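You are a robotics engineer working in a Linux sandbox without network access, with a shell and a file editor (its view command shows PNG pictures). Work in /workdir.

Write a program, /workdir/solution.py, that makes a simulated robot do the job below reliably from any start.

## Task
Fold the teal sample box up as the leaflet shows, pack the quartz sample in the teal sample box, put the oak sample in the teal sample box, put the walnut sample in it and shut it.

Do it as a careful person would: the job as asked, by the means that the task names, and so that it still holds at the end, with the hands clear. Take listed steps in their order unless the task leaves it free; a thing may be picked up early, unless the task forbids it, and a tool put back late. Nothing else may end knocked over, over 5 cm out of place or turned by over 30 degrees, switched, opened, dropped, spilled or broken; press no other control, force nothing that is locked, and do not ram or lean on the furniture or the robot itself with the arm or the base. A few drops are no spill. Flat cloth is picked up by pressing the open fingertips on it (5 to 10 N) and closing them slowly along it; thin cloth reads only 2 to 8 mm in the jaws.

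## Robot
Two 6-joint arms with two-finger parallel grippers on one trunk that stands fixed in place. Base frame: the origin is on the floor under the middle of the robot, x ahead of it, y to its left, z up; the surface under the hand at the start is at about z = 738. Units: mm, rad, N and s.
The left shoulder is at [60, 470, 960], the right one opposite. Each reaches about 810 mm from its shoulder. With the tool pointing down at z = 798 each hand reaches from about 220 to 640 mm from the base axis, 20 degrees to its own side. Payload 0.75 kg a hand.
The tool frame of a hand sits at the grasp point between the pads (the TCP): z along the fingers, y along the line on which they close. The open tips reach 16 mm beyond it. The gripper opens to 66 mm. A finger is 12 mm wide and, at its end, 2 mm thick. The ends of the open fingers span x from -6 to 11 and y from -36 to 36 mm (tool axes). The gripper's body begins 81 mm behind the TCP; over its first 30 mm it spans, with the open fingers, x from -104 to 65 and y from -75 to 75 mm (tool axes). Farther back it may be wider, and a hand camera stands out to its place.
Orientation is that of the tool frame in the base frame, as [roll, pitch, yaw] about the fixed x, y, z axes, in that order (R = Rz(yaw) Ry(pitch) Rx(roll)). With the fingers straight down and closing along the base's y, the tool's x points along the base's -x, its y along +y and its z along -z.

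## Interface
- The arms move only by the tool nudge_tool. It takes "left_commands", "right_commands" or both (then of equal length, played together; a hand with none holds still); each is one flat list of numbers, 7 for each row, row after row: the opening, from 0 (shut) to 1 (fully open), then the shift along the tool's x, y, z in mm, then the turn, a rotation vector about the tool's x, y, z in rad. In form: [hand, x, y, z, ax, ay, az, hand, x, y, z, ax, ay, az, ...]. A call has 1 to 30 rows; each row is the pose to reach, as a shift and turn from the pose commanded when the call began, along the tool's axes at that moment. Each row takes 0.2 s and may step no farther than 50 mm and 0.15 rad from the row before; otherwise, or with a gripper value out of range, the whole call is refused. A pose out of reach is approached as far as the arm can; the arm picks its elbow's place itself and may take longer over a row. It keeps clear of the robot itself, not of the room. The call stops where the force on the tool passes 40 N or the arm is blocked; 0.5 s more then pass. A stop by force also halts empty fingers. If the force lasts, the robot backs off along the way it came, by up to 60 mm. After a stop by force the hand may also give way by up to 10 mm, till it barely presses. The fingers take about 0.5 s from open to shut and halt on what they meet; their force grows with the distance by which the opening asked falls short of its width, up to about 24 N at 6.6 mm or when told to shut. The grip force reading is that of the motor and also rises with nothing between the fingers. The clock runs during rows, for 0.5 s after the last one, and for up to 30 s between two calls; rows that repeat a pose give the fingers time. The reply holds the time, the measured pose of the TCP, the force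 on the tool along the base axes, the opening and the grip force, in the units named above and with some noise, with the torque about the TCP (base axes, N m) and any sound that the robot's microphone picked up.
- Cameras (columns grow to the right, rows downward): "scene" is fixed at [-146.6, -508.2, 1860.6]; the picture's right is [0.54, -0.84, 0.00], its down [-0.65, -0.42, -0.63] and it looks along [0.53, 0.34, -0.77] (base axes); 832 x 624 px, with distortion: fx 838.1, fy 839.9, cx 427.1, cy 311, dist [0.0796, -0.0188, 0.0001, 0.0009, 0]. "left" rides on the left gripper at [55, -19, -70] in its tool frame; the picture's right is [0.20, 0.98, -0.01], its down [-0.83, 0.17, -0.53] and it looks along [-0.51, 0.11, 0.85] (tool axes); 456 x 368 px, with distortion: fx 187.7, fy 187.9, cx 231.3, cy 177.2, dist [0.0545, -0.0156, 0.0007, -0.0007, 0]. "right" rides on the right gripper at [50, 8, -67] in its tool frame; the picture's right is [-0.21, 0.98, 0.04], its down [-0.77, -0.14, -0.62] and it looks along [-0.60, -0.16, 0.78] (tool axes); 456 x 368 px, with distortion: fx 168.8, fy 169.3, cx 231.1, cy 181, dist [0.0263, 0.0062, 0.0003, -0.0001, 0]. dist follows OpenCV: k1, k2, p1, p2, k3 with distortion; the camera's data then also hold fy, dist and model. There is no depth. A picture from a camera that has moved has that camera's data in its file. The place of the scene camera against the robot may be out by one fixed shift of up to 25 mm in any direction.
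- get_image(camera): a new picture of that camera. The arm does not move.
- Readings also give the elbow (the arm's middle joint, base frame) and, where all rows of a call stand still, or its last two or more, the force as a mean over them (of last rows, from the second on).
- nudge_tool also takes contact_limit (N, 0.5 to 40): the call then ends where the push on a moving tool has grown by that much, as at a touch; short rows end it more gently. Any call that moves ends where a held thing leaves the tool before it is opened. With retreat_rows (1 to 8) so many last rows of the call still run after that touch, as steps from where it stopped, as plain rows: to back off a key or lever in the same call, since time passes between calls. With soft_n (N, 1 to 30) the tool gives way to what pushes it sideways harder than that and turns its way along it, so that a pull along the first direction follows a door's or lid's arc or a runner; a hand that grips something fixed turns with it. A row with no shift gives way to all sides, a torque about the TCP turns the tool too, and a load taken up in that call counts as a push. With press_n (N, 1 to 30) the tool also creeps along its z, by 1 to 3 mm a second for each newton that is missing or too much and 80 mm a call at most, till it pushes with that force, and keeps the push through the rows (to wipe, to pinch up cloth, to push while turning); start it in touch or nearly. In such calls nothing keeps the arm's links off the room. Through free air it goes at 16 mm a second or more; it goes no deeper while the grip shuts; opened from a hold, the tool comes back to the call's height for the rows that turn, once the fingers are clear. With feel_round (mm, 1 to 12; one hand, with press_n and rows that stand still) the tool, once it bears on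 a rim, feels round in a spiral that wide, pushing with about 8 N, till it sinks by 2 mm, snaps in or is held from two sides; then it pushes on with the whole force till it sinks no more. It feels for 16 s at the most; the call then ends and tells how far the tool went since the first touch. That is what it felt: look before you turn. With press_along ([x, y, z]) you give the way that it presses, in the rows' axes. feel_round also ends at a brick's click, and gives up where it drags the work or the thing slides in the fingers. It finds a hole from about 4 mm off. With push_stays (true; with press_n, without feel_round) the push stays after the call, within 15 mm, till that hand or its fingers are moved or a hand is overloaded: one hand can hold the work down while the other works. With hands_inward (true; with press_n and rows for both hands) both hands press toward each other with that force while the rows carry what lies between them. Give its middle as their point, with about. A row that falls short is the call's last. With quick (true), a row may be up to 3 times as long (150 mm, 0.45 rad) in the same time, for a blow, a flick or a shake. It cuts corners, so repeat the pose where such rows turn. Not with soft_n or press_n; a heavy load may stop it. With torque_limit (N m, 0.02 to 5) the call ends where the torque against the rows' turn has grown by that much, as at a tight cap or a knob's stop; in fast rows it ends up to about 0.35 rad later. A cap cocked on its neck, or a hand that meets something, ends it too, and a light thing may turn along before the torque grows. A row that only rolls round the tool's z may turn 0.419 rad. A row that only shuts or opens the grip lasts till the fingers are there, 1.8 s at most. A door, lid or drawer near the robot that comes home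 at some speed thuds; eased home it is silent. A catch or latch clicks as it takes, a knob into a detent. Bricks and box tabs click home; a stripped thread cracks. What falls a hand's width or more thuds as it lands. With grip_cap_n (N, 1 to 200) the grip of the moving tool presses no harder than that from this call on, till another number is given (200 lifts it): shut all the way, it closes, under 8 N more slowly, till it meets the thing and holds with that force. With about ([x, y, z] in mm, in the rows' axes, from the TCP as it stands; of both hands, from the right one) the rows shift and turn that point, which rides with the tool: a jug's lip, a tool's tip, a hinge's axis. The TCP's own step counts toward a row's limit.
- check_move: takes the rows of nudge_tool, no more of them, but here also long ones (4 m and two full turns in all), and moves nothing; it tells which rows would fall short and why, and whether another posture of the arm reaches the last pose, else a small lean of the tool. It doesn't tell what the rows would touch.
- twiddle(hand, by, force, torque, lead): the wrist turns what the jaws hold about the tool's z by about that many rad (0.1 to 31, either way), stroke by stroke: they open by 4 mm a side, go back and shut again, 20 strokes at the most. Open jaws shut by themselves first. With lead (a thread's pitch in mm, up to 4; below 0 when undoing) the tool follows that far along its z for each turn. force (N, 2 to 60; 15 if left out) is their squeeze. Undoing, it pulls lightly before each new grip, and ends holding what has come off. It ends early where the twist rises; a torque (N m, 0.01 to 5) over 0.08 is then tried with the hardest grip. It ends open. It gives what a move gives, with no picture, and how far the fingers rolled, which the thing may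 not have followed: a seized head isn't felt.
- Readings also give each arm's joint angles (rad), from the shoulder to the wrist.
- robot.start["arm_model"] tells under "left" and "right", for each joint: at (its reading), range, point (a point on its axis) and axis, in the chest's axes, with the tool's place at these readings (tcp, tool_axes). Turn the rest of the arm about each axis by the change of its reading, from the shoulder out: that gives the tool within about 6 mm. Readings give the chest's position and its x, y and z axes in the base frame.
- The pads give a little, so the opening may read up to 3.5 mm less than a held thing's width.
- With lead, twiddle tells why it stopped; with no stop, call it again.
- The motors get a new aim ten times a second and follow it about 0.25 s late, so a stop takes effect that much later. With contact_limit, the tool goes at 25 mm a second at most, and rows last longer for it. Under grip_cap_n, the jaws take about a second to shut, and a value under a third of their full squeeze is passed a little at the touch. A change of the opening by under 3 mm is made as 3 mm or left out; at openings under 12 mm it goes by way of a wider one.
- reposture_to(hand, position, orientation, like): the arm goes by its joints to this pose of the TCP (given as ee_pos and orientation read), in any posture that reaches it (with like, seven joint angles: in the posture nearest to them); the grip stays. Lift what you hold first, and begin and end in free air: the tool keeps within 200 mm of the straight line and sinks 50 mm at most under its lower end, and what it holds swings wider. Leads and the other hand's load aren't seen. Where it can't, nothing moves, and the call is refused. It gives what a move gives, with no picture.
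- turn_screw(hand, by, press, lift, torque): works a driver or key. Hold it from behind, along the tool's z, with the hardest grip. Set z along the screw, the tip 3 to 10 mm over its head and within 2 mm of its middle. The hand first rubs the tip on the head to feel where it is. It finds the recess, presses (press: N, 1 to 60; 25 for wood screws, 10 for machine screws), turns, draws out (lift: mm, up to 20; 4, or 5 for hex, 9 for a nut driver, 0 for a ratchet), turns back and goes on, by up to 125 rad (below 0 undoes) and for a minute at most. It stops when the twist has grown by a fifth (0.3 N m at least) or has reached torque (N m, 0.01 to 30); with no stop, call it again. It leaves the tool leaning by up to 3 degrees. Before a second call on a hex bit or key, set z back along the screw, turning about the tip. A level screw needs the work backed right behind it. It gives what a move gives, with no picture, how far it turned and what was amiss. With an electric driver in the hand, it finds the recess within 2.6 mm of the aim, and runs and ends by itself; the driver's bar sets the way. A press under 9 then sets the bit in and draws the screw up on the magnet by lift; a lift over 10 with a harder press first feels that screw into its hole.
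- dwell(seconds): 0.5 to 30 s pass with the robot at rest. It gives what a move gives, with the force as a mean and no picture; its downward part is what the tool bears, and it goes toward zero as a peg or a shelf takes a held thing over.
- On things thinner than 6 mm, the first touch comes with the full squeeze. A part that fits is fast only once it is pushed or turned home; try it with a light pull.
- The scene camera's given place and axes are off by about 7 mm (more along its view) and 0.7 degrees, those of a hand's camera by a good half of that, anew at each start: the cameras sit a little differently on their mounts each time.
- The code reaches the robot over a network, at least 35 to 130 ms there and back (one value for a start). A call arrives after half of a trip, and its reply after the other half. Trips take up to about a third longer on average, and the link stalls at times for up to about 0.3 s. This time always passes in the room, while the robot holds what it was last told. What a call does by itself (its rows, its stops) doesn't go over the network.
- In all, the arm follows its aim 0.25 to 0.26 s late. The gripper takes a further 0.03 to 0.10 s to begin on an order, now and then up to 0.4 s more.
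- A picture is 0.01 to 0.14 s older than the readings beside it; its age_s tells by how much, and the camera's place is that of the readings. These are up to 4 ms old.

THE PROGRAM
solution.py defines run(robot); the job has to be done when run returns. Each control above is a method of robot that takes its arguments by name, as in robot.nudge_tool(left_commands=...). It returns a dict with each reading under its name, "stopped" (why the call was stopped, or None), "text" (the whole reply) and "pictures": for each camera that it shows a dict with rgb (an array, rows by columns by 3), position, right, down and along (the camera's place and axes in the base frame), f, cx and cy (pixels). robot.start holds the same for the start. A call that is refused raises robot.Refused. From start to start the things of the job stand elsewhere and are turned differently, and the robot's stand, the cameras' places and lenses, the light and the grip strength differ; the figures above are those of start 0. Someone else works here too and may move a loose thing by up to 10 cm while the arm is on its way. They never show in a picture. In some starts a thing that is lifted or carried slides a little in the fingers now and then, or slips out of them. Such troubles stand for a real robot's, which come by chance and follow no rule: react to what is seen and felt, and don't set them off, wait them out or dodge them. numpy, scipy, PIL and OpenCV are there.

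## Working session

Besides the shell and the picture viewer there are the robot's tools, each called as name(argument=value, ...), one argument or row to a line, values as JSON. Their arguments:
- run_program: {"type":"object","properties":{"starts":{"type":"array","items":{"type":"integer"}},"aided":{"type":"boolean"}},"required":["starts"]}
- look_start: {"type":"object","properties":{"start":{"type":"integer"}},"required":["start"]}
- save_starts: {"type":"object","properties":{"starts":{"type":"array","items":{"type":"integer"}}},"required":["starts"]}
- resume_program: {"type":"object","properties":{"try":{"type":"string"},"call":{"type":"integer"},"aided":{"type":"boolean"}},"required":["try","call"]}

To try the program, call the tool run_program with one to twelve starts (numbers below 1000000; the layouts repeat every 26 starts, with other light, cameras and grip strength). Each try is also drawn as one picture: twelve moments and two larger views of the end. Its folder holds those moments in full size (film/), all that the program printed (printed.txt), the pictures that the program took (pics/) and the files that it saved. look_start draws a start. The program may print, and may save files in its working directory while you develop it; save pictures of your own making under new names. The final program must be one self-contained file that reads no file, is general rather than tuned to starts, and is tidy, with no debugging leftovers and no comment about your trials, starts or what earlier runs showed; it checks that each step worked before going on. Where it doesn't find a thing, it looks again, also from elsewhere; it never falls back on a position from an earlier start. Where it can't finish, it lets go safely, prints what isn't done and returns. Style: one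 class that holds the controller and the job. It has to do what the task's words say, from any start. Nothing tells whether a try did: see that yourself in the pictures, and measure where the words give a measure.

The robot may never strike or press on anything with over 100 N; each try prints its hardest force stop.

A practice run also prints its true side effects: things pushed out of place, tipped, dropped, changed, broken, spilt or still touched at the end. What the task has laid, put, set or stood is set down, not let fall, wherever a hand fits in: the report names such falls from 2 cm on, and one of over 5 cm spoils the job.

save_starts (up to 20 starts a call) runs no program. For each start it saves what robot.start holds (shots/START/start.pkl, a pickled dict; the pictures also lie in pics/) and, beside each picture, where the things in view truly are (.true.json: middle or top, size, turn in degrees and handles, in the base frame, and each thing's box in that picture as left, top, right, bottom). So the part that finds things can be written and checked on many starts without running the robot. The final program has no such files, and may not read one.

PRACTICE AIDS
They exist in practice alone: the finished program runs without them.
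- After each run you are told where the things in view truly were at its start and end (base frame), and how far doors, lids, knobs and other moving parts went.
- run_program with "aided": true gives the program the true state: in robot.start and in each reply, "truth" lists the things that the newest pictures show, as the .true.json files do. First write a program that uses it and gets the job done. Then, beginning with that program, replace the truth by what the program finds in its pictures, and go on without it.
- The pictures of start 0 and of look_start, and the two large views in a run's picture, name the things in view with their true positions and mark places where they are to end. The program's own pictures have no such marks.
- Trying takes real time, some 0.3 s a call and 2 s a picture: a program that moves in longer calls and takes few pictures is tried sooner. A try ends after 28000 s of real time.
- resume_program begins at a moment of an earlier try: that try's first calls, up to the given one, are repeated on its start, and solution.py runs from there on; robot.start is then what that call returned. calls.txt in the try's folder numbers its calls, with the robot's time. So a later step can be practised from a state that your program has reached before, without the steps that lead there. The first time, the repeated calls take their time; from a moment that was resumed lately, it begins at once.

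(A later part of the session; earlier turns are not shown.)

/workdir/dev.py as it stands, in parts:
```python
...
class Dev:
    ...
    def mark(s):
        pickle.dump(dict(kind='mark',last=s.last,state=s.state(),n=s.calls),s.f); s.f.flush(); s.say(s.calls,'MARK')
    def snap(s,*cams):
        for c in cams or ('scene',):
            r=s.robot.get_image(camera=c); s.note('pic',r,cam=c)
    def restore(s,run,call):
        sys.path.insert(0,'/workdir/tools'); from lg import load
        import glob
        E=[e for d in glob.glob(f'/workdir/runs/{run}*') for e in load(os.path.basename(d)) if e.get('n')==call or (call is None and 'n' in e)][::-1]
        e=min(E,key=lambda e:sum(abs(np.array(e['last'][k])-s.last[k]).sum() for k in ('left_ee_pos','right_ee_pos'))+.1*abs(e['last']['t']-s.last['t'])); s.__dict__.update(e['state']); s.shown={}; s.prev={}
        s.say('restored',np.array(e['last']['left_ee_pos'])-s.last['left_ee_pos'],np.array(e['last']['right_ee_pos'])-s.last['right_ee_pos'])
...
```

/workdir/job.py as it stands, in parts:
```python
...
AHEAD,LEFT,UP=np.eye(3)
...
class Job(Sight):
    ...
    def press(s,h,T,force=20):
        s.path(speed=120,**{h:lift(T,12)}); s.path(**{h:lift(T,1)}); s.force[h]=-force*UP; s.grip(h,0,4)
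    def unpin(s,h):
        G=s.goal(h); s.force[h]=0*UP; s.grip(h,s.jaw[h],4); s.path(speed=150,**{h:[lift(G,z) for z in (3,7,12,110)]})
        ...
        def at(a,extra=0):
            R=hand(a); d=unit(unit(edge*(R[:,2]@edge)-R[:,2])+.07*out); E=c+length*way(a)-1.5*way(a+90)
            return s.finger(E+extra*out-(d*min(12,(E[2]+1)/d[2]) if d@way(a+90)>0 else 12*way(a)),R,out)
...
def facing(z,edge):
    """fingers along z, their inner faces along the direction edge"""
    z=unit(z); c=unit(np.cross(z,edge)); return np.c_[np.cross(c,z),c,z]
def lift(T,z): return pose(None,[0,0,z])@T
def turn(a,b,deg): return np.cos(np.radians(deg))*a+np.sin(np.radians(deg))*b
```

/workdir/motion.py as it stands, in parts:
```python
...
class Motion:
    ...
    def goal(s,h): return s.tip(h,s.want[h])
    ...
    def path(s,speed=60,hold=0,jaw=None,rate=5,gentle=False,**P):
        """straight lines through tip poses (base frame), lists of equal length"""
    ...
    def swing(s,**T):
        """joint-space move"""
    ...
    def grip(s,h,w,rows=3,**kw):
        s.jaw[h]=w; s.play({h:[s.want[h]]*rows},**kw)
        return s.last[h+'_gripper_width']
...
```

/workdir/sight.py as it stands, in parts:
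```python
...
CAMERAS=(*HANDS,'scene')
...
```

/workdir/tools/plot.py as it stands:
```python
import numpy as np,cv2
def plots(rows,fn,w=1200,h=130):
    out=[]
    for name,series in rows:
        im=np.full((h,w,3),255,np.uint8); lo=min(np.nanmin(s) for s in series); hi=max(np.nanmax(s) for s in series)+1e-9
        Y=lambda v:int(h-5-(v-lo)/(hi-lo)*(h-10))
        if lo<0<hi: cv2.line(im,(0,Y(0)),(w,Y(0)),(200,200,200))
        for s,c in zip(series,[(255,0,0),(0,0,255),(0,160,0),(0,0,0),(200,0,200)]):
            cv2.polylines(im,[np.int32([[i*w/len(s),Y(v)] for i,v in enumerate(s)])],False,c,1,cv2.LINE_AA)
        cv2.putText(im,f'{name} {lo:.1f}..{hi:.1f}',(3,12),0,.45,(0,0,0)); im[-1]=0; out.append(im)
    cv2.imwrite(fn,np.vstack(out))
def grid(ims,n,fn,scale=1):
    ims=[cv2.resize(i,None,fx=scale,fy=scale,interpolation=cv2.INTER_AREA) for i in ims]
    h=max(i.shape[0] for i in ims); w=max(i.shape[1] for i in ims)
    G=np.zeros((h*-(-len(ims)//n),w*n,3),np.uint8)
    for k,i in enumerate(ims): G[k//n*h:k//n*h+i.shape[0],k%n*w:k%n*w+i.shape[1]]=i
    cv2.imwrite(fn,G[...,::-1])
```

```bash
cd /workdir && cat job.py
```

```text
from sight import *
WORK=(415.,0.)
AHEAD,LEFT,UP=np.eye(3)
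CREASE=230.
class Job(Sight):
    def reachable(s,h,p,yaz,least=0):
        """pose with the tip at p, tilted away from the shoulder no more than the reach asks"""
        d=p-SHOULDER[h]; r=np.hypot(*d[:2]); az=np.degrees(np.arctan2(d[1],d[0]))
        return pose(orient(az,max(least,np.degrees(np.arcsin(np.clip((r-555)/215,0,.8)))),yaz),p)
    def drag(s,target):
        up=lambda z:pose(None,[0,0,z]); spots={}
        far=lambda h,p:max(np.linalg.norm((app(B,p)-SHOULDER[h])[:2]) for B in (s.box,target))
        for h in HANDS:
            p=np.array([0,(-125 if s.fold['Rs']<20 else -55) if h=='right' else 250,1.5]); p[0]=np.clip(330-app(s.box,p)[0],-25,70)
            if far(h,p)<690: spots[h]=p
        if len(spots)<2:
            p=np.array([0,65,1.5]); spots={min(HANDS,key=lambda h:far(h,p)):p}
        for h in HANDS: s.jaw[h]=0.
        on=lambda h,u,z=0:up(z)@s.reachable(h,app(blend(s.box,target,u),spots[h]),90+20*SIDE[h])
        s.swing(**{h:on(h,0,70) if h in spots else pose(orient(0,0,90+20*SIDE[h]),[300,-300*SIDE[h],950]) for h in HANDS})
        s.path(speed=100,**{h:on(h,0) for h in spots})
        for h in spots: s.force[h]=np.array([0,0,-8.])
        s.path(**{h:on(h,0) for h in spots}); start={h:s.tip(h)[:3,3]-s.goal(h)[:3,3] for h in spots}
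        s.path(speed=80,**{h:[on(h,u) for u in (.25,.5,.75,1)] for h in spots})
        for k in range(2):
            s.path(**{h:pose(None,(on(h,1)[:3,3]+start[h]-s.tip(h)[:3,3])*[1,1,0])@s.goal(h) for h in spots})
        s.path(**{h:on(h,1) for h in spots})
        for h in spots: s.force[h]=np.zeros(3)
        s.path(speed=150,**{h:on(h,1,130) for h in spots})
        for h in HANDS: s.jaw[h]=66.
    def centre_blank(s):
        for k in range(4):
            target=pose(None,[*WORK,s.box[2,3]]); D=inv(target)@s.box
            if k and np.linalg.norm(D[:2,3])<10 and abs(D[1,0])<.035: break
            s.drag(target); views=s.overview(); s.box=s.rough(views)[0]; s.locate(views)
        return s.survey(views)
    def spot(s,h,p,yaz=None):
        """nearly upright shut fingers with their end at p (box frame)"""
        T=s.reachable(h,app(s.box,p),90+20*SIDE[h] if yaz is None else yaz)
        return lift(T,4.5*abs(T[2,0]))
    def press(s,h,T,force=20):
        s.path(speed=120,**{h:lift(T,12)}); s.path(**{h:lift(T,1)}); s.force[h]=-force*UP; s.grip(h,0,4)
    def unpin(s,h):
        G=s.goal(h); s.force[h]=0*UP; s.grip(h,s.jaw[h],4); s.path(speed=150,**{h:[lift(G,z) for z in (3,7,12,110)]})
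    def finger(s,p,R,out,jaw=66):
        """hand pose that puts the lowest corner of the open finger on the side 'out' at p (box frame)"""
        return s.at(np.add(p,[0,0,4.5*abs(R[2,0])]),R,(jaw/2-.4)*np.sign(R[:,1]@out))
    def push(s,h,F):
        F=s.box[:3,:3]@np.array(F,float); s.force[h]=F; o=OTHER[h]
        if s.force[o][2]: s.force[o]=np.r_[-.4*F[:2],s.force[o][2]]
    def both(s,h,P,**kw):
        o=OTHER[h]; s.path(**kw,**{h:P,o:[s.goal(o)]*len(P)})
    def stand_back(s):
        s.jaw={h:66. for h in HANDS}
        s.swing(**{h:s.at([-20,30-125*SIDE[h],150],orient(90*SIDE[h],35,90-75*SIDE[h])) for h in HANDS})
    def inspect(s):
        s.stand_back(); s.measure(s.look())
    def lift_edge(s,h,c,out,length,R,push):
        """raise a flat panel by pushing a fingertip's corner against its cut edge; tells whether the corner held"""
        way=lambda a:turn(out,UP,a); at=lambda a,r,z:s.finger(c+(length+r)*way(a)+z*UP,R,out); bend=CREASE/length; first=min(push,11)
        s.path(speed=120,**{h:at(0,7,12)}); s.path(speed=25,**{h:[at(0,6,1),at(0,4,-3),at(0,-1,-3)]})
        s.push(h,-first*out); s.both(h,[at(0,-1,-3)],hold=2); z=-3-s.lag(h)[2]
        s.push(h,-first*out+1.5*UP); s.both(h,[at(0,-1,z+1)],speed=max(z+4,1)/2.4,gentle=True,rate=.13)
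        for steps in ((7,),(16,26,36)):
            a=steps[-1]; s.push(h,-push*way(a-3)+bend*way(a+90)); s.both(h,[at(b,0,z) for b in steps],speed=length*.4,rate=.1)
            held=s.lag(h)@s.box[:3,:3]@out<8+length/25
            if not held: break
        s.push(h,0*UP); s.both(h,[at(a,r,z) for r in (3,10,20)])
        return held
    def fold_flat(s,name,h,along,z0,z1,pin,most,push=16):
        """fold a panel that lies on the table up and far over, so that it stays upright"""
        _,c,out,P=PANELS[name]; out=np.array([*out,0.]); edge=abs(np.cross(out,UP)); c=np.array([*c,0.])+along*edge; o=OTHER[h]
        length={'fw':108,'bw':235}.get(name) or (np.array(P)@out[:2]).max()-c@out; way=lambda a:turn(out,UP,a); s.tag=name; bend=CREASE/length
        low=-edge*np.sign(edge@z0); hand=lambda a:facing(unit(z0)+min(a/80,1)*(unit(z1)-unit(z0)),low)
        def at(a,extra=0):
            R=hand(a); d=unit(unit(edge*(R[:,2]@edge)-R[:,2])+.07*out); E=c+length*way(a)-1.5*way(a+90)
            return s.finger(E+extra*out-(d*min(12,(E[2]+1)/d[2]) if d@way(a+90)>0 else 12*way(a)),R,out)
        s.finger_y[h]=32.6*np.sign(hand(0)[:,1]@out); s.jaw={h:66.,o:0.}; P=s.pin_pose(o,pin); s.swing(**{o:lift(P,80),h:lift(at(s.fold[name],8),70)}); s.press(o,P,22)
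        if s.fold[name]>10 or s.lift_edge(h,c,out,length,facing(z0,low-.45*out),push):
            a=max(s.fold[name],8); s.path(speed=120,**{h:lift(at(a,10),12)}); s.path(speed=30,**{h:[at(a,10),at(a,-2)]})
            s.push(h,-4*out); s.both(h,[at(a,-2)],hold=1)
            for b in np.linspace(a,most,int((most-a)/35)+2)[1:]:
                s.push(h,bend*way(b+80)-3*out*(b<70)); s.both(h,[at(x,-2*(b<70)) for x in np.linspace(a,b,5)[1:]]); a=b
            for k in range(3*(most>140)):
                s.bear(h,s.box[:3,:3]@way(a+90),16); s.grip(h,66,2)
            s.push(h,0*UP); s.both(h,[at(x) for x in np.linspace(most,.4*most,7)[1:]])
        s.path(speed=120,**{h:lift(s.goal(h),70)}); s.finger_y[h]=0.; s.unpin(o); s.inspect()
    def pin_pose(s,h,p):
        return s.at([*p,3],facing([.1,.35*SIDE[h],-1],[0,SIDE[h],0]))
    def lag(s,h):
        p=[0,s.finger_y[h],0]; return app(s.goal(h),p)-app(s.tip(h),p)
    def bring(s,x,y):
        for k in range(4):
            target=pose(None,[x,y,s.box[2,3]]); D=inv(target)@s.box
            if abs(D[0,3])<8 and abs(D[1,3])<14 and abs(D[1,0])<.05: return
            s.tag='bring'; s.drag(target); s.inspect()
        raise Halt('box does not slide')
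    def bear(s,h,n,most):
        """raise the push along n (base frame) by what the tip's lag asks"""
        J=jac(h,s.want[h]+s.off[h],TIP[:3,3]+[0,s.finger_y[h],0])[:3]; lag=s.lag(h)@n
        s.force[h]=n*np.clip(np.linalg.norm(s.force[h])+lag/((n@J)**2/STIFF*1e-3).sum(),0,most)
    def fold_ear(s,name,most):
        side,c,out,_=PANELS[name]; k=PANELS[side][2][0]; out=np.array([*out,0.]); h='left' if out[1]>0 else 'right'; o=OTHER[h]; s.tag=name
        c=np.array([k*91.5,c[1],28]); way=lambda a:turn(out,-k*AHEAD,a)
        at=lambda a:s.spot(h,c+40*way(a)-12*way(a+90),90)
        G=s.at([k*91.5,-out[1]*25,28],facing([0,out[1]*(.6 if k>0 else .3),-1],[0,SIDE[o],0]))
        s.jaw={h:0.,o:50.}; a=s.fold[name]-20; s.swing(**{o:lift(G,60),h:lift(at(a),60)}); s.path(speed=100,**{o:G,h:at(a)})
        s.grip(o,0,1); s.force[o]=-8*UP; s.grip(o,0,2)
        s.path(**{h:[at(x) for x in np.linspace(a,most,12)[1:]]},hold=3)
        s.path(**{h:[at(x) for x in np.linspace(most,70,6)[1:]]})
        s.force[o]=0*UP; s.grip(o,0,2); s.grip(o,50,1); s.path(speed=120,**{g:lift(s.goal(g),70) for g in HANDS}); s.inspect()
    def roll_front(s,r=12):
        h,o='right','left'; s.tag='roll'; hand=lambda lean:facing(turn(-UP,LEFT,lean),-AHEAD)
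        at=lambda p,lean,w=30:s.at(p,hand(lean),w/2); foot=-96.5*LEFT; top=foot+LEFT+51*UP; brow=top+6*LEFT; way=lambda a:turn(-LEFT,UP,a)
        a=s.fold['fw']-15; P=s.pin_pose(o,(0,50)); s.jaw={h:30.,o:0.}; start=foot+(58+r)*way(a)
        s.swing(**{o:lift(P,80),h:at(start+[0,-50,90],35)}); s.press(o,P)
        s.path(speed=120,**{h:[at(start-50*LEFT,35),at(start,35)]})
        s.push(h,3*LEFT); s.both(h,[at(foot+(58+r)*way(b)-3*way(b+90),35) for b in np.linspace(a,92,5)[1:]])
        for b,F in ((110,(0,9,-3)),(130,(0,9,-7)),(150,(0,6,-11)),(165,(0,2,-14)),(180,(0,-2,-16))):
            s.push(h,F); s.both(h,[at(top+(7+r)*way(b)-2.5*way(b+90),35-(b-90)/7)],speed=20,rate=2)
        for k in range(3):
            for b,F,y in ((150,(0,-1,-3),-3),(150,(0,-1,-3),-8),(165,(0,-2,-12),-5),(180,(0,-3,-16),-3)):
                s.push(h,F); s.both(h,[at(top+y*LEFT+(7+r)*way(b)-2.5*way(b+90),35-(b-90)/7)],speed=20,rate=3)
        s.snap(h)
        for b,lean in ((15,22),(30,20),(45,15),(60,10),(75,5),(88,0)):
            p=brow+(r+b/10)*way(180+b)-1.5*way(b+270); w=(p[1]+98)/np.cos(np.radians(lean))+3-b/15
            s.push(h,(18-b/10)*way(b+260)*UP-3*LEFT*(1-b/45)); s.both(h,[at(p,lean,w)],speed=20,jaw={h:w})
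        s.snap('scene',h); s.grip(h,0,3); s.grip(h,14,2); s.both(h,[at([0,-93,9],0,0)],speed=30); s.push(h,0*UP); s.grip(h,0,3); s.snap('scene',h)
        s.grip(h,40); s.path(speed=120,**{h:lift(s.goal(h),100)}); s.unpin(o); s.inspect()
    def lift_lid(s):
        """bend the lid up by its near wing, so that a finger fits under it"""
        h,o='left','right'; s.tag='lift'; way=lambda a:turn(LEFT,UP,a); a=s.fold['lid']; P=s.pin_pose(o,(-50,0))
        at=lambda a:s.at(np.array([-86,147.7,0])+115*way(a)+14*way(a+90),facing([-.1,a/150,-1],LEFT))
        s.jaw={h:36.,o:0.}; s.swing(**{o:lift(P,90),h:lift(at(a),70)}); s.press(o,P,15); s.path(speed=100,**{h:at(a)}); s.grip(h,0,1)
        s.path(**{h:[at(b) for b in np.linspace(a,52,6)[1:]]}); s.path(**{h:[at(b) for b in (40,28,16)]})
        s.grip(h,36,1); s.path(speed=120,**{h:lift(s.goal(h),80)}); s.unpin(o); s.inspect()
    def behind_lid(s,p,a):
        """left hand's pose, from the near side, with its shut fingers behind the lid that passes through p at the angle a"""
        R=facing([.7,-.25,-.67],-UP); n=turn(LEFT,UP,a+90)
        S=np.array([[i*(4.5+.28*d),j*(1+.42*d),-d] for d in range(40) for i in (1,-1) for j in (1,-1)])@R.T-[70,0,0]
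        return s.at(np.array([-70,*p])-n*(S[S[:,0]>-88.5]@n).max(),R)
    def raise_back(s,P):
        h,o='left','right'; s.tag='bw'; R=s.behind_lid((0,0),0)[:3,:3]; at=lambda *p:pose(R,app(s.box,p))
        s.jaw={h:0.,o:0.}; s.swing(**{o:lift(P,90),h:at(-115,305,110)}); s.press(o,P,15)
        s.path(speed=100,**{h:at(-115,305,12)}); s.path(speed=40,**{h:[at(-100,305,5),at(-80,305,5),at(-68,303,20)]})
        s.force[h]=s.box[:3,:3]@[1,-1.5,0]
        for p in ((270,40),(220,42),(170,45),(135,62),(110,80)): s.path(speed=80,**{h:at(-68,*p)})
        s.tilt_lid(20,35)
    def tilt_lid(s,*angles):
        for b in angles:
            s.force['left']=s.box[:3,:3]@(-2*LEFT+4*turn(-LEFT,-UP,b)); s.path(speed=30,left=s.behind_lid((96.6*LEFT+51*UP+50*turn(UP,-LEFT,b))[1:],90+b))
    def shut_lid(s):
        h,o='left','right'; s.raise_back(s.at([-50,-94,54],facing([.2,.8,-1],-LEFT))); s.tag='shut'
        s.tilt_lid(50,62,72,80,86,92)
        s.snap(o,'scene'); s.force[h]=s.force[h]-8*UP; s.grip(h,0,3); s.snap(o,'scene'); s.mark()
        s.unpin(o); s.press(o,s.at([0,-65,54],facing([.2,.8,-1],-LEFT)),20); s.snap(o,'scene'); s.unpin(o)
        s.unpin(h); s.inspect()
def facing(z,edge):
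    """fingers along z, their inner faces along the direction edge"""
    z=unit(z); c=unit(np.cross(z,edge)); return np.c_[np.cross(c,z),c,z]
def lift(T,z): return pose(None,[0,0,z])@T
def turn(a,b,deg): return np.cos(np.radians(deg))*a+np.sin(np.radians(deg))*b
```

```bash
cd /workdir && cat sight.py && cat dev.py && cat solution.py && cat v.sh va.sh
```

```text
from motion import *
from scipy.ndimage import map_coordinates
def both(half): return half+[(-x,y) for x,y in half[::-1]]
PANELS={'base':(None,0,0,both([(91.5,-96.5),(91.5,96.6)])),
 'fw':('base',(0,-96.5),(0,-1),both([(92.5,-147.5),(92.5,-96.5)])),
 'wt':('fw',(0,-147.5),(0,-1),both([(89,-154.5),(89,-147.5)])),
 'iw':('wt',(0,-154.5),(0,-1),both([(33,-204.5),(34,-207.4),(66,-207.4),(67,-204.5),(85.6,-204.5),(88.5,-154.5)])),
 'bw':('base',(0,96.6),(0,1),both([(90.5,96.6),(90.5,147.7)])),
 'lid':('bw',(0,147.7),(0,1),both([(87,147.7),(87,330.7)])),
 'flap':('lid',(0,330.7),(0,1),both([(80.9,330.7),(69.1,373)]))}
for n,k in (('L',-1),('R',1)):
    m=lambda P:[(k*x,y) for x,y in P][::k]
    PANELS[n+'s']=('base',(k*91.5,0),(k,0),m([(91.5,-93),(142.5,-93),(142.5,93),(91.5,93)]))
    PANELS[n+'fe']=(n+'s',(0,-93),(0,-1),m([(94.3,-153.2),(131,-153),(140.4,-133.7),(140.6,-93),(94.3,-93)]))
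    PANELS[n+'be']=(n+'s',(0,93),(0,1),m([(94.3,93),(140.6,93),(140,132.5),(130.5,151.3),(94.3,151.6)]))
    PANELS[n+'w']=('lid',(k*87,0),(k,0),m([(87,154),(99.8,158.2),(111.2,169.8),(120.1,184),(128,200),(128,306.8),(87,323)]))
CORNER=np.array([8.7,32.6,16.])
CAMERAS=(*HANDS,'scene')
def tealness(rgb):
    c=rgb.astype(np.float32); return (c[...,1]+.4*c[...,2]-1.4*c[...,0])/(c.sum(-1)+30)
def twist(x): return pose(rotmat(x[3:6]*1e-3),x[:3])
class Sight(Motion):
    def __init__(s,robot):
        super().__init__(robot)
        s.cal={'scene':np.zeros(7),'left':np.zeros(16),'right':np.zeros(16)}
        m=np.zeros((3600,2400),np.uint8)
        for _,_,_,P in PANELS.values(): cv2.fillPoly(m,[np.int32(np.round((np.array(P)+[300,370])*4))],1)
        for x in (-68,33): m[int((370-91.5)*4):(370-87)*4,(300+x)*4:(335+x)*4]=0
        s.outline=(cv2.distanceTransform(1-m,cv2.DIST_L2,0)-cv2.distanceTransform(m,cv2.DIST_L2,0))[::4,::4]/4+.12
    def look(s,*cams):
        views=[]
        for c in cams or CAMERAS:
            r=s.robot.get_image(camera=c); s.note('pic',r,cam=c); views.append(s.view(c,r['pictures'][c]))
        return views
    def view(s,c,p):
        v=dict(p,cam=c)
        if c in HANDS:
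            q=read_q(s.last,c); T=cam_pose(p)@inv(s.mount[c]); F=fk(c,q); J=jac(c,q)*np.repeat([1,200],3)[:,None]
            v['q']=q+np.linalg.solve(J.T@J+400*np.eye(6),J.T@np.r_[T[:3,3]-F[:3,3],200*rotvec(T[:3,:3]@F[:3,:3].T)])
        rgb=cv2.GaussianBlur(p['rgb'].astype(np.float32),(0,0),.6); t=tealness(cv2.GaussianBlur(rgb,(0,0),.8))
        v['teal']=t>.15; v['wood']=(t<-.02)&(rgb[...,0]>60)
        grow=lambda m,n:cv2.dilate(m.astype(np.float32),np.ones((n,n)))
        near=v['wood']&(grow(v['teal'],15)>0); v['rim']=np.zeros((0,3))
        if near.sum()>50:
            w=unit(np.median(rgb[near],0)); d=np.median(rgb[v['teal']],0); a=rgb@(d-w*(d@w)); a=a/np.maximum(grow(cv2.blur(a,(3,3)),7),1)-.5
            ok=(grow(v['teal'],5)>0)&(grow(v['wood'],7)>0); uv=[]
            for dy,dx in ((0,1),(1,0)):
                b=np.roll(a,(-dy,-dx),(0,1)); y,x=np.nonzero((ok&(a*b<0))[2:-2,2:-2]); y+=2; x+=2
                u=a[y,x]/(a[y,x]-b[y,x]); uv.append(np.c_[x+dx*u,y+dy*u])
            uv=np.vstack(uv)
            if len(uv)>40: v['rim']=rays(p,uv[::3])
        return v
    def corners(s,h,v,rgb):
        """where the outer corners of the open fingertips show in a hand's picture"""
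        out=[]; grey=cv2.GaussianBlur(rgb.astype(np.float32)[...,1],(0,0),.5)
        for k in (1,-1):
            c,end,back=project(v,app(inv(s.mount[h]),(CORNER+[[0,0,0],[-8,0,0],[4,6,-16]])*[1,k,1])); d=unit(unit(c-back)+unit(c-end)); n=np.array([-d[1],d[0]])
            for size in (30,14,8):
                A,B=np.meshgrid(*[np.linspace(-size,size,121)]*2,indexing='ij'); G=np.float32(c+A[...,None]*d+B[...,None]*n)
                g=cv2.remap(grey,G[...,0],G[...,1],cv2.INTER_LINEAR); dark=np.percentile(g[:20],15)
                lab=cv2.connectedComponents(np.uint8(g<.5*(dark+np.median(g[90:,30:91]))))[1]; m=lab==np.bincount(lab[:20].ravel(),minlength=2)[1:].argmax()+1
                a,b=(A+.5*B)[m].max(),(A-.5*B)[m].max(); c=c+d*(a+b)/2+n*(a-b)
            out.append(c)
        return np.array(out)
    def eye(s,v,x=None):
        c=v['cam']; x=s.cal[c] if x is None else x
        return (pose(None,x[13:])@fk(c,v['q']+x[7:13]*1e-3)@s.mount[c] if c in HANDS else cam_pose(v))@twist(x)
    def rough(s,views):
        """pose of the flat blank by matching its shape on a map of the table"""
        M=sum(rectify(dict(v,rgb=np.float32(v['teal'])-.7*np.float32(v['wood'])),inv(s.eye(v)),(-200,1100),(-900,1000),8.,s.box[2,3]) for v in views)
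        X,Y=np.meshgrid(*[np.arange(-400,401,8.)]*2,indexing='ij'); best=[]
        for a in np.radians(np.arange(-180,180,4)):
            c,n=np.cos(a),np.sin(a); T=map_coordinates(s.outline,[c*Y-n*X+370,c*X+n*Y+300],order=0,cval=9)<0
            _,top,_,(j,i)=cv2.minMaxLoc(cv2.matchTemplate(M,np.float32(T),cv2.TM_CCORR)); best.append((top/T.sum(),a,200+8*i,-500+8*j))
        top,a,x,y=max(best)
        return pose(rz(a),[x,y,s.box[2,3]]),top
    def misfit(s,v,T):
        """how far (px) the teal rim in a view lies from the flat blank's outline; T: camera in box frame"""
        D=v['rim']@T[:3,:3].T; k=(1.5-T[2,3])/np.minimum(D[:,2],-.05); P=T[:2,3]+k[:,None]*D[:,:2]
        return map_coordinates(s.outline,[P[:,1]+370,P[:,0]+300],order=1,mode='nearest',output=float)/(k/v['f']+.5)
    def descend(s,f,x,spread,scales,mean=0):
        for c in scales:
            r=f(x); J=np.array([f(x+e*.2)-f(x-e*.2) for e in np.eye(len(x))]).T/.4
            w=1/(1+(r/c)**2)**2/(c*c*4); H=J.T@(J*w[:,None])+np.diag(1/spread**2)
            x=x-np.linalg.solve(H,J.T@(w*r)+(x-mean)/spread**2)
        return x
    def calibrate(s,views,scales=(8,6,4,3,2,2,1.5,1.5,1.5)):
        tips={h:[(V[0],s.corners(h,V[0],np.mean([v['rgb'] for v in V],0)))] for h in HANDS for V in [[v for v in views if v['cam']==h]]}
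        views=[v for v in views if len(v['rim'])]; B=s.box; part={'scene':slice(4,11),'left':slice(11,27),'right':slice(27,43)}
        box=lambda x:B@pose(rz(x[3]*1e-3),x[:3]); memo={}
        def f(x):
            out=[]
            for c in CAMERAS:
                key=(c,*x[:4],*x[part[c]])
                if key not in memo: memo[key]=[s.misfit(v,inv(box(x))@s.eye(v,x[part[c]]))-x[part[c]][6] for v in views if v['cam']==c]+[
                    np.tile(np.ravel(project(v,app(inv(s.mount[c]@twist(x[part[c]])),CORNER*[[1,1,1],[1,-1,1]]))-uv)*.1,1000) for v,uv in tips.get(c,[])]
                out+=memo[key]
            return np.concatenate(out)
        spread=np.array([1e3]*4+[20]*3+[10]*3+[.3]+([4]*3+[6]*3+[.3]+[30]*3+[60]*3+[4]*3)*2,float)
        x=s.descend(f,np.r_[np.zeros(4),np.concatenate([s.cal[c] for c in CAMERAS])],spread,scales)
        s.box=box(x); s.cal={c:x[part[c]] for c in CAMERAS}; s.off={h:s.cal[h][7:13]*1e-3 for h in HANDS}; s.shift={h:s.cal[h][13:] for h in HANDS}; s.floor=s.box[2,3]+8
        return [np.mean(abs(s.misfit(v,inv(s.box)@s.eye(v)))<1) for v in views]
    def overview(s):
        s.swing(**{h:pose(orient(0,0,90+20*SIDE[h]),[270,-200*SIDE[h],1080]) for h in HANDS})
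        return s.look()
    def find_blank(s):
        s.box=pose(None,[0,0,740.]); views=s.overview(); s.box,top=s.rough(views)
        s.calibrate(views,(40,30,25,20,15,12,10,8,6,4,3,2,2))
        return s.survey(views,((90,35,40,260),(90,15,90,190),(130,25,170,260)))
    def survey(s,views,stands=((130,25,170,260),(20,30,140,240),(90,15,90,190),(90,35,40,260),(30,10,-10,240),(0,0,90,300))):
        for az,tilt,yaz,far in stands:
            T={}
            for h in HANDS:
                k=SIDE[h]; R=orient(k*az,tilt,90+k*(yaz-90)); aim=app(s.box,[0,-110 if k>0 else 260,0])
                p=aim-R@app(s.mount[h]@pose(),far*unit([0,-.3,1])); p[0]=np.clip(p[0],280,500); p[2]=max(p[2],s.box[2,3]+110)
                mid=app(s.box,[0,75,0])[1]; p[1]=mid-k*max(k*(mid-p[1]),150)
                w=p-215*R[:,2]-SHOULDER[h]; p-=w*max(0,1-560/np.linalg.norm(w)); T[h]=pose(R,p)
            s.swing(**T); views+=s.look(*HANDS)
        return s.calibrate(views)
    def locate(s,views,scales=(20,14,10,7,5,3,2,1.5,1.5)):
        views=[v for v in views if len(v['rim'])]; B=s.box; E=[s.eye(v) for v in views]
        box=lambda x:B@pose(rz(x[2]*1e-3),[*x[:2],0])
        f=lambda x:np.concatenate([s.misfit(v,inv(box(x))@e)-s.cal[v['cam']][6] for v,e in zip(views,E)])
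        x=s.descend(f,np.zeros(3),np.full(3,1e3),scales); s.box=box(x)
        return np.mean(abs(f(x))<1.5)
import pickle,time,os,sys,traceback
from job import *
np.set_printoptions(linewidth=200,suppress=True,precision=1)
SHORT={'left side':'Ls','right side':'Rs','left front ear':'Lfe','right front ear':'Rfe','left back ear':'Lbe','right back ear':'Rbe','front wall':'fw','wall top':'wt','inner wall':'iw','back wall':'bw','lid':'lid','left lid wing':'Lw','right lid wing':'Rw','lid flap':'flap'}
class Dev:
    calls=0; quiet=False; gauge=np.eye(4)
    def settle(s,*a,**k):
        q=s.quiet; s.quiet=True; super().settle(*a,**k); s.quiet=q
    def begin(s):
        s.f=open('log.pkl','wb'); s.txt=open('log.txt','w'); s.tag=''; s.shown={}; s.prev={}
        pickle.dump(dict(kind='start',r=s.robot.start),s.f)
    def say(s,*a): print(*a,file=s.txt,flush=True)
    def angles(s,r=None):
        return {SHORT[t['name'][16:]]:t['now'] for t in (r or s.last).get('truth',[]) if 'now' in t}
    def true_box(s,r=None):
        th={t['name'][16:]:t for t in (r or s.last).get('truth',[]) if t['name'].startswith('teal')}
        M={'':(0,0),'left side':(-91.5,0),'right side':(91.5,0),'front wall':(0,-96.5),'back wall':(0,96.6)}
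        ks=[k for k in M if k in th]
        if len(ks)<2: return None
        A=np.array([[*M[k],0] for k in ks]); B=np.array([th[k].get('pivot',th[k]['centre']) for k in ks]); a=A-A.mean(0); b=B-B.mean(0)
        y=np.arctan2((a[:,0]*b[:,1]-a[:,1]*b[:,0]).sum(),(a[:,:2]*b[:,:2]).sum()); s.tilt=th.get('',{}).get('tilt')
        return s.gauge@pose(rz(y),B.mean(0)-rz(y)@A.mean(0))
    def state(s): return {k:v for k,v in s.__dict__.items() if k not in('quiet','robot','f','txt','last','views','outline')}
    def note(s,kind,r=None,**k):
        s.calls+=1
        pickle.dump(dict(kind=kind,r=r or s.last,last=s.last,state=s.state(),n=s.calls,**k),s.f); s.f.flush()
        if kind=='move': s.things={}
        s.seen.update(s.angles(r)); s.things.update({t['name']:t for t in (r or s.last).get('truth',[])})
        if kind!='move': return
        out=f'{s.calls} {s.tag}'
        for h in HANDS:
            I=inv(s.box); p=(I@s.tip(h))[:3,3]; g=(I@s.goal(h))[:3,3]
            key=np.r_[p,g,s.last[h+'_gripper_width'],s.felt(h)/2]
            if h in s.prev and abs(key-s.prev[h]).max()<1: continue
            s.prev[h]=key
            out+=' %s(%.0f %.0f %.1f|%.0f %.0f %.0f|w%.0f F%.0f %.0f %.0f)'%(h[0].upper(),*p,*(p-g),s.last[h+'_gripper_width'],*(I[:3,:3]@s.felt(h)))
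        A=s.angles(); B=s.true_box()
        if B is not None:
            D=inv(s.box)@B; A.update(bx=D[0,3],by=D[1,3],bz=D[2,3],byaw=np.degrees(np.arctan2(D[1,0],D[0,0])),tilt=s.tilt or 0)
        for n,a in A.items():
            if abs(a-s.shown.get(n,0))>=1.8: out+=f' {n}={a:.0f}'; s.shown[n]=a
        for l in s.last['text'].split('\n'):
            if not l.startswith(('left_','right_','t:','chest','stops so')) and 'allow' not in l: out+=' !'+l[:200]
        s.line=out.replace('-0 ','0 ').replace('-0|','0|')
        if not s.quiet or '!' in out or (s.quiet==2 and '=' in out): s.say(s.line)
    def mark(s):
        pickle.dump(dict(kind='mark',last=s.last,state=s.state(),n=s.calls),s.f); s.f.flush(); s.say(s.calls,'MARK')
    def snap(s,*cams):
        for c in cams or ('scene',):
            r=s.robot.get_image(camera=c); s.note('pic',r,cam=c)
    def restore(s,run,call):
        sys.path.insert(0,'/workdir/tools'); from lg import load
        import glob
        E=[e for d in glob.glob(f'/workdir/runs/{run}*') for e in load(os.path.basename(d)) if e.get('n')==call or (call is None and 'n' in e)][::-1]
        e=min(E,key=lambda e:sum(abs(np.array(e['last'][k])-s.last[k]).sum() for k in ('left_ee_pos','right_ee_pos'))+.1*abs(e['last']['t']-s.last['t'])); s.__dict__.update(e['state']); s.shown={}; s.prev={}
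        s.say('restored',np.array(e['last']['left_ee_pos'])-s.last['left_ee_pos'],np.array(e['last']['right_ee_pos'])-s.last['right_ee_pos'])
class X(Dev,Job):
    def __init__(s,robot):
        super().__init__(robot); s.begin(); s.fold={n:0. for n in PANELS}; s.seen={}; s.things={}
    def measure(s,views):
        s.fold.update(s.seen); s.box=s.true_box(dict(truth=list(s.things.values()))); s.say('   fold',{k:round(v) for k,v in s.fold.items() if abs(v)>1.5},'box',s.box[:3,3],round(np.degrees(np.arctan2(s.box[1,0],s.box[0,0])),1))
    def known(s):
        s.off={'left':np.array([42.6,15,-12,-124.3,1,-6.1])*1e-3,'right':np.array([5.8,2,5,7.2,-34,56.8])*1e-3}
        c,y=pickle.load(open('/workdir/shots/poses.pkl','rb'))[1]; s.box=pose(rz(y),c)
def guarded(job,cls=None):
    def run(robot):
        s=(cls or X)(robot)
        try: job(s)
        except Exception as e:
            s.say('9999 EXC',repr(e)[:300],[(f.name,f.lineno) for f in traceback.extract_tb(e.__traceback__)][1:])
            s.snap('scene')
    return run
import sys; sys.path.insert(0,'/workdir')
from dev import *
@guarded
def run(s):
    s.restore('059',650); s.snap('scene')
    s.lift_lid(); s.mark()
    s.raise_back(s.pin_pose('right',(-50,-20))); s.snap('scene')
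    s.force['left']=0*UP; G=s.goal('left'); s.path(left=[pose(G[:3,:3],app(s.box,p)) for p in ((-68,135,62),(-68,220,35),(-115,260,30),(-115,260,150))]); s.unpin('right'); s.snap('scene'); s.mark()
    s.shut_lid()
    s.mark()
#!/bin/bash
# v.sh [first last cams]: log of the newest run and its contact sheet
r=$(ls -d /workdir/runs/*/ | sort -V | tail -1); r=$(basename $r); echo $r
awk -v a=${1:-0} -v b=${2:-99999} '{if($1+0>0)n=$1+0; if(n>=a&&n<=b)print}' /workdir/runs/$r/log.txt | cut -c1-700
cd /workdir/tools; python3 show.py $r ${1:-0} ${2:-99999} $3 2>&1 | tail -1
#!/bin/bash
# va.sh [n]: last n log lines of every start of the newest run
r=$(ls /workdir/runs | sort -V | tail -1); for d in $(ls -d /workdir/runs/${r%%_*}_* | sort -V); do echo "== $(basename $d)"; tail -n ${1:-5} $d/log.txt | cut -c1-400; done
```

```bash
cd /workdir && cat kin.py cam.py && ls tools && cat tools/show.py tools/lg.py && ./v.sh 688 730
```

```text
import numpy as np
from scipy.spatial.transform import Rotation as Rot
SIDE={'left':-1.0,'right':1.0}
SHOULDER={'left':np.array([60.,470.,960.]),'right':np.array([60.,-470.,960.])}
UPPER=np.hypot(59.55,300.); KNEE=np.arctan2(59.55,300.); FORE=300.; HAND=199.7
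QLO=np.array([-3.054,-1.815,0.035,-3.054,-1.832,-3.054]); QHI=np.array([3.054,1.2217,3.106,3.054,2.199,3.054])
def rx(a): c,s=np.cos(a),np.sin(a); return np.array([[1,0,0],[0,c,-s],[0,s,c]])
def ry(a): c,s=np.cos(a),np.sin(a); return np.array([[c,0,s],[0,1,0],[-s,0,c]])
def rz(a): c,s=np.cos(a),np.sin(a); return np.array([[c,-s,0],[s,c,0],[0,0,1]])
def pose(R=None,p=(0,0,0)):
    T=np.eye(4); T[:3,3]=p
    if R is not None: T[:3,:3]=R
    return T
def inv(T): return pose(T[:3,:3].T,-T[:3,:3].T@T[:3,3])
def app(T,P): return np.asarray(P,float)@T[:3,:3].T+T[:3,3]
def unit(v): v=np.asarray(v,float); return v/np.linalg.norm(v)
def rotvec(R): return Rot.from_matrix(R).as_rotvec()
def rotmat(v): return Rot.from_rotvec(v).as_matrix()
def chain(h,q):
    s=SIDE[h]; S=SHOULDER[h]
    R0=rz(s*q[0]); R1=R0@ry(q[1]); E=S+R1@[59.55,0,300.]
    R2=R1@ry(q[2]); W=E+R2[:,2]*FORE; R3=R2@rz(s*q[3]); R4=R3@ry(q[4]); R5=R4@rz(s*q[5])
    P=np.array([S,S,E,W,W,W]); A=np.array([[0,0,s],R0[:,1],R0[:,1],s*R2[:,2],R3[:,1],s*R4[:,2]])
    return pose(R5,W+HAND*R5[:,2]),P,A
def fk(h,q): return chain(h,q)[0]
def jac(h,q,pt=(0,0,0)):
    T,P,A=chain(h,q); return np.vstack([np.cross(A,app(T,pt)-P).T,A.T])
def ik(h,T,near=None):
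    """joint angles and by how many mm the wrist falls short"""
    s=SIDE[h]; w=T[:3,3]-HAND*T[:3,2]-SHOULDER[h]
    yaw=np.arctan2(w[1],w[0]); r=np.hypot(w[0],w[1]); d=np.hypot(r,w[2])
    short=d-(UPPER+FORE-1e-6); d=min(d,UPPER+FORE-1e-6)
    bend=np.arccos((d*d-UPPER**2-FORE**2)/(2*UPPER*FORE))
    q1=np.arctan2(r,w[2])-np.arctan2(FORE*np.sin(bend),UPPER+FORE*np.cos(bend))-KNEE; q2=bend+KNEE
    M=(rz(yaw)@ry(q1+q2)).T@T[:3,:3]
    b=np.arccos(np.clip(M[2,2],-1,1)); a=np.arctan2(M[1,2],M[0,2]); c=np.arctan2(M[2,1],-M[2,0])
    wrap=lambda x:(x+np.pi)%(2*np.pi)-np.pi
    opts=[np.array([s*yaw,q1,q2,s*a,b,s*c]),np.array([s*yaw,q1,q2,s*wrap(a+np.pi),-b,s*wrap(c+np.pi)])]
    q=opts[0] if near is None else min(opts,key=lambda o:np.abs(wrap(o-near)).sum())
    return q,short
def read_pose(r,h): return pose(Rot.from_euler('xyz',r[h+'_orientation']).as_matrix(),r[h+'_ee_pos'])
def read_q(r,h): return np.array(r[h+'_joint angles'])[[0,1,3,4,5,6]]
def tool(az,tilt,roll=0):
    """fingers pointing down, tilted by tilt toward azimuth az; roll about the fingers (deg)"""
    return rz(np.radians(az))@ry(np.pi-np.radians(tilt))@rz(np.radians(roll))
def blend(A,B,u):
    return pose(A[:3,:3]@rotmat(u*rotvec(A[:3,:3].T@B[:3,:3])),A[:3,3]+u*(B[:3,3]-A[:3,3]))
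import numpy as np, cv2
from kin import *
def cam_pose(p):
    R=np.array([p['right'],p['down'],p['along']],float).T
    u,_,v=np.linalg.svd(R); return pose(u@v,p['position'])
def project(p,X):
    """X in camera axes"""
    z=np.maximum(X[...,2],1e-3); x=X[...,0]/z; y=X[...,1]/z
    k1,k2,p1,p2,k3=p['dist']; r2=np.minimum(x*x+y*y,3.5)
    g=1+r2*(k1+r2*(k2+r2*k3))
    xc=np.clip(x,-2,2); yc=np.clip(y,-2,2)
    return np.stack([p['cx']+p['f']*(x*g+2*p1*xc*yc+p2*(r2+2*xc*xc)),p['cy']+p['fy']*(y*g+p1*(r2+2*yc*yc)+2*p2*xc*yc)],-1)
def rays(p,uv):
    K=np.array([[p['f'],0,p['cx']],[0,p['fy'],p['cy']],[0,0,1]])
    n=cv2.undistortPointsIter(np.asarray(uv,float).reshape(-1,1,2),K,np.array(p['dist'],float),None,None,(3,30,1e-9)).reshape(-1,2)
    return np.c_[n,np.ones(len(n))]
def rectify(p,Tcb,xr,yr,res,z=0):
    """Tcb: camera from box; picture has y to the right, x down"""
    X,Y=np.meshgrid(np.arange(*xr,res),np.arange(*yr,res),indexing='ij')
    C=app(Tcb,np.stack([X,Y,np.full_like(X,z)],-1))
    uv=project(p,C).astype(np.float32); uv[C[...,2]<10]=-9
    return cv2.remap(p['rgb'],uv[...,0],uv[...,1],cv2.INTER_CUBIC)
__pycache__
a1.py
a2.py
a3.py
a4.py
a5.py
a6.py
a7.py
b1.py
b2.py
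b3.py
b4.py
b5.py
b6.py
b7.py
b8.py
bb.py
cal.pkl
cc.py
ff.py
geom0.py
k1.py
k2.pkl
k2.py
k3.py
lg.py
off.py
pk.py
plot.py
r1.py
show.py
top.py
top2.py
from lg import *
from plot import *
from cam import *
# show.py run [first last] : contact sheet of the pictures; scene pictures cropped round the box
L=[e for e in load(sys.argv[1]) if e['kind']=='pic']
if len(sys.argv)>2: L=[e for e in L if int(sys.argv[2])<=e['n']<=int(sys.argv[3])]
if len(sys.argv)>4: L=[e for e in L if e['cam'][0] in sys.argv[4]]
ims=[]
for e in L:
    p=e['r']['pictures'][e['cam']]; im=p['rgb']
    if e['cam']=='scene':
        X=app(inv(cam_pose(p))@e['state']['box'],[0,20,40]); c=project(p,X); k=456/(p['f']*520/X[2])
        im=cv2.warpAffine(im,np.array([[k,0,228-k*c[0]],[0,k,184-k*c[1]]]),(456,368),flags=cv2.INTER_CUBIC)
    im=(255*(im/255)**.7).astype(np.uint8); cv2.putText(im,f"{e['n']} {e['cam'][0]} {e['state']['tag']}",(3,16),0,.6,(255,255,0),2); ims.append(im)
n=min(len(ims),3 if len(ims)<=6 else 4 if len(ims)<=16 else 6)
grid(ims,n,'/workdir/pics/a.png',min(1,1400/456/n))
import pickle,sys,glob
sys.path.insert(0,'/workdir')
def load(run):
    out=[]
    p=glob.glob(f'/workdir/runs/{run}*/log.pkl')[0] if not glob.glob(f'/workdir/runs/{run}/log.pkl') else f'/workdir/runs/{run}/log.pkl'
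    with open(p,'rb') as f:
        while True:
            try: out.append(pickle.load(f))
            except (EOFError,pickle.UnpicklingError): return out
062_start19
688 MARK
689 bw L(-114 295 117.8|-1 -1 -1|w0 F-3 3 2) R(-56 -75 140.4|1 0 2|w0 F3 4 -6)
690 bw L(-115 304 108.9|0 -1 -1|w0 F-38 27 24) R(-48 -94 145.4|2 0 1|w0 F2 2 1)
691 bw R(-47 -94 67.7|3 0 2|w0 F1 3 -10)
692 bw R(-47 -94 57.7|3 0 3|w0 F12 15 -14)
693 bw R(-47 -94 57.4|3 0 2|w0 F0 1 -25)
694 bw L(-116 304 11.6|-1 -1 0|w0 F7 -3 -6) R(-47 -94 57.4|3 0 2|w0 F4 6 -26)
695 bw L(-68 302 19.6|0 -1 0|w0 F4 -1 -1)
696 bw L(-69 266 40.8|-1 -4 1|w0 F15 -9 -11)
697 bw L(-69 218 42.1|-1 -2 0|w0 F3 -2 -9)
698 bw L(-70 167 45.0|-2 -3 0|w0 F6 -6 -4)
699 bw L(-69 132 62.4|-1 -3 0|w0 F2 -2 -4)
700 bw L(-70 107 81.7|-2 -3 2|w0 F-2 3 6)
701 bw L(-82 69 98.9|-12 -11 1|w0 F-1 1 1)
702 bw L(-81 59 92.0|-11 -11 -1|w0 F5 -7 -3)
703 shut L(-80 52 82.7|-10 -8 -2|w0 F2 -2 -3)
704 shut L(-79 48 73.2|-9 -6 -4|w0 F-3 5 -1)
705 shut L(-77 45 65.8|-7 -5 -4|w0 F6 -9 -6)
706 shut L(-77 44 58.9|-7 -4 -4|w0 F2 -2 -5)
707 shut L(-77 44 53.7|-7 -3 -4|w0 F-3 5 -5)
708 shut L(-73 43 51.1|-3 -3 -2|w0 F0 -1 -6)
711 shut L(-72 43 50.2|-2 -3 -2|w0 F-6 7 -10)
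713 MARK
714 shut R(-47 -94 57.4|3 0 2|w0 F2 3 -10)
715 shut R(-48 -96 165.0|2 -2 0|w0 F-4 -3 2)
716 shut R(1 -66 66.8|1 -1 1|w0 F8 9 -14)
717 shut R(2 -65 57.9|2 0 3|w0 F2 2 -9)
718 shut R(-2 -71 38.5|-2 -6 -16|w0 F2 3 -13)
721 shut R(0 -70 41.7|0 -5 -13|w0 F-3 -2 5)
722 shut R(1 -64 165.3|1 1 0|w0 F-8 -9 3)
723 shut L(-72 43 50.1|-2 -4 -3|w0 F3 -4 -3) R(1 -65 165.9|1 0 1|w0 F-5 -6 3)
724 shut L(-71 45 162.2|-1 -2 0|w0 F-4 6 8)
725 shut L(-11 106 165.1|1 -1 0|w66 F-4 5 6) R(-19 -92 151.5|-1 -1 0|w66 F2 2 -5)
726 shut L(-19 153 151.4|1 -2 1|w66 F-2 3 -0) R(-19 -96 151.2|1 -1 1|w66 F4 5 -9)
   fold {'fw': 90, 'wt': 83, 'iw': 96, 'bw': 34, 'lid': 12, 'flap': 101, 'Ls': 90, 'Lfe': 90, 'Lbe': 91, 'Lw': 95, 'Rs': 89, 'Rfe': 90, 'Rbe': 93, 'Rw': 98} box [431.3 -34.8 748.7] -7.3
729 MARK
```

View /workdir/start0/pics/000_scene.png

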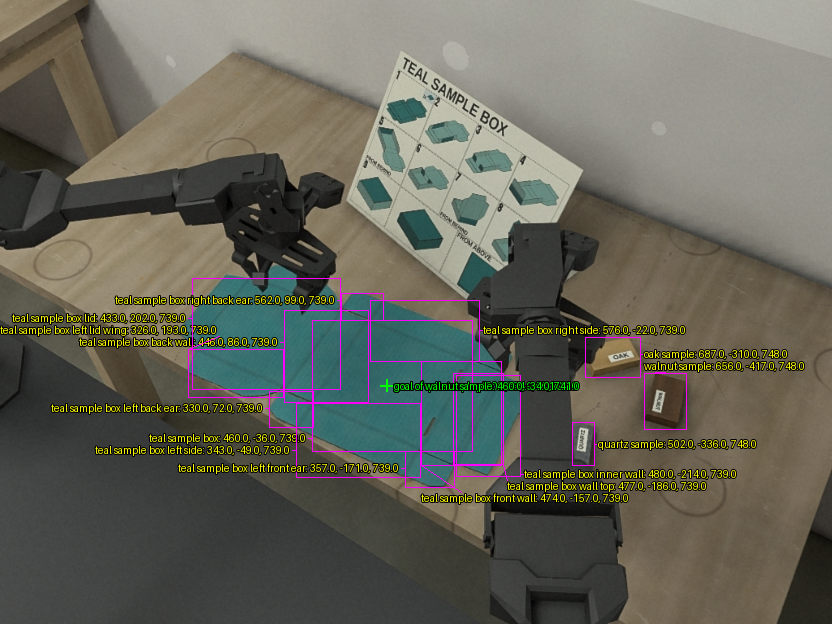

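View /workdir/pics/a.png

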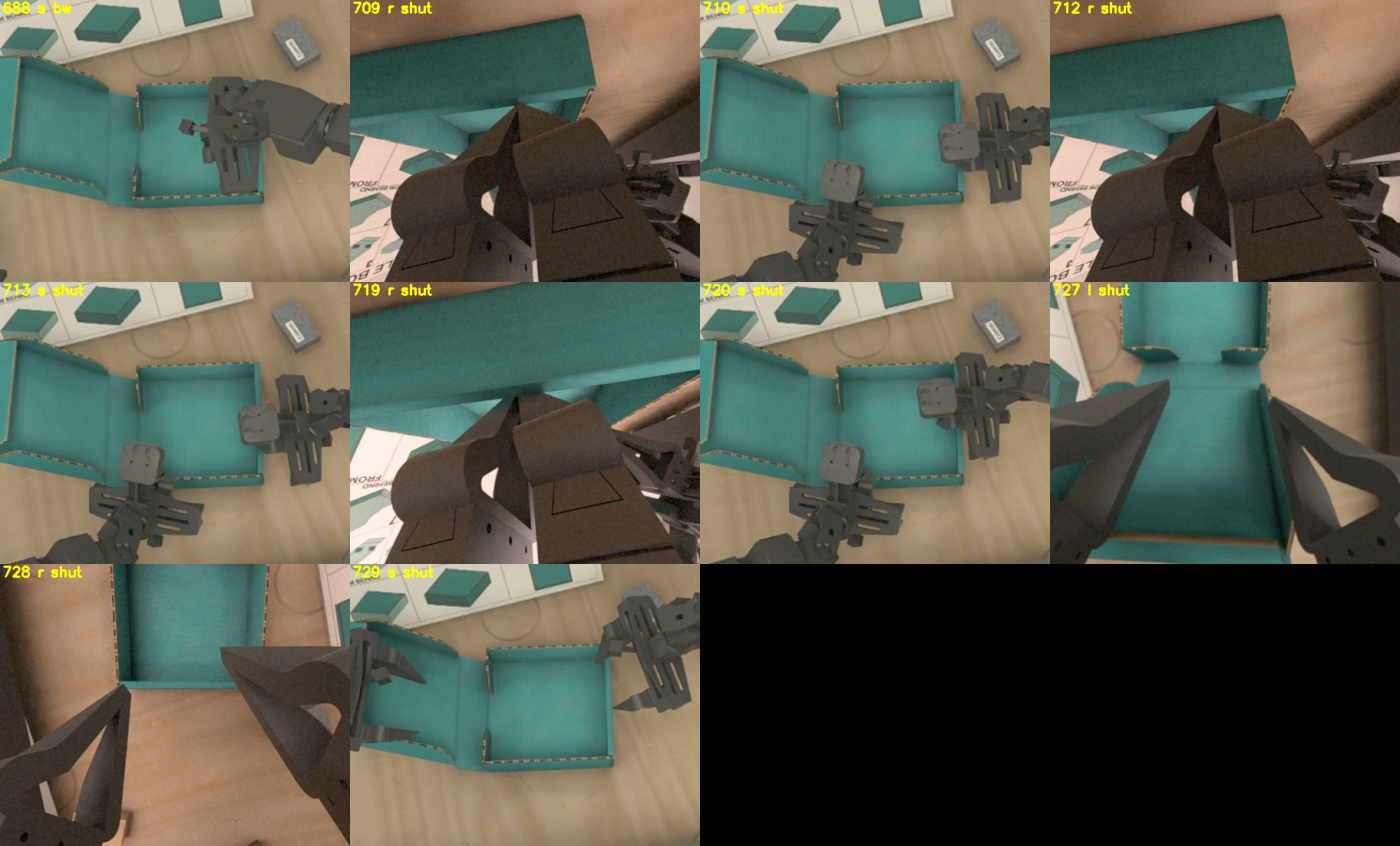

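```bash
cd /workdir && python3 - <<'E'
import re
t=open('job.py').read()
i=t.index('    def behind_lid'); j=t.index('def facing')
t=t[:i]+'''    def behind(s,p,tilt):
        return s.at(p,facing(turn(-UP,-LEFT,tilt),LEFT))
    def on_lid(s,wall,lid,r,off=2):
        return 96.6*LEFT+51*turn(LEFT,UP,wall)+r*turn(LEFT,UP,wall+lid)+off*turn(LEFT,UP,wall+lid-90)
    def shut_lid(s,r=70):
        h,o='left','right'; s.tag='shut'; P=s.at([0,-96,54],facing([.1,.8,-1],-LEFT)); b,l=s.fold['bw'],s.fold['lid']
        start=s.behind(s.on_lid(b,l,150,15),70); s.jaw={h:50.,o:0.}
        s.path(speed=150,left=lift(s.goal(h),110)); s.swing(**{o:lift(P,70),h:s.behind([0,330,240],60)}); s.press(o,P,12); s.snap('scene')
        s.path(speed=120,left=[s.behind(s.on_lid(b,l,150,15)*UP+330*LEFT,70),start])
        s.path(speed=60,left=[s.behind(s.on_lid(*c),70) for c in ((55,20,140),(75,22,100),(90,25,r))]); s.snap('scene')
        for a in (35,50,62,72,80,86,92):
            s.force[h]=s.box[:3,:3]@(-2*LEFT+3*turn(-LEFT,-UP,a)); s.path(speed=30,left=s.behind(s.on_lid(90,a,r),70-(a-25)*.6))
        s.snap(o,'scene'); s.force[h]=s.force[h]-8*UP; s.grip(h,50,3); s.snap(o,'scene'); s.mark()
        s.unpin(o); s.press(o,s.at([0,-70,54],facing([.1,.8,-1],-LEFT)),20); s.snap(o,'scene'); s.unpin(o)
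        s.unpin(h); s.snap(h,o,'scene')
'''+t[j:]
open('job.py','w').write(t)
t=open('sight.py').read()
t=t.replace("np.concatenate([s.cal[c] for c in CAMERAS])","np.concatenate([s.cal[c] for c in part])")
open('sight.py','w').write(t)
E
cat > solution.py <<'E'
import sys; sys.path.insert(0,'/workdir')
from dev import *
@guarded
def run(s):
    s.restore('062',729); s.snap('scene')
    s.shut_lid(); s.grip('left',50,3)
    s.mark()
E
```

```text
(no output)
```

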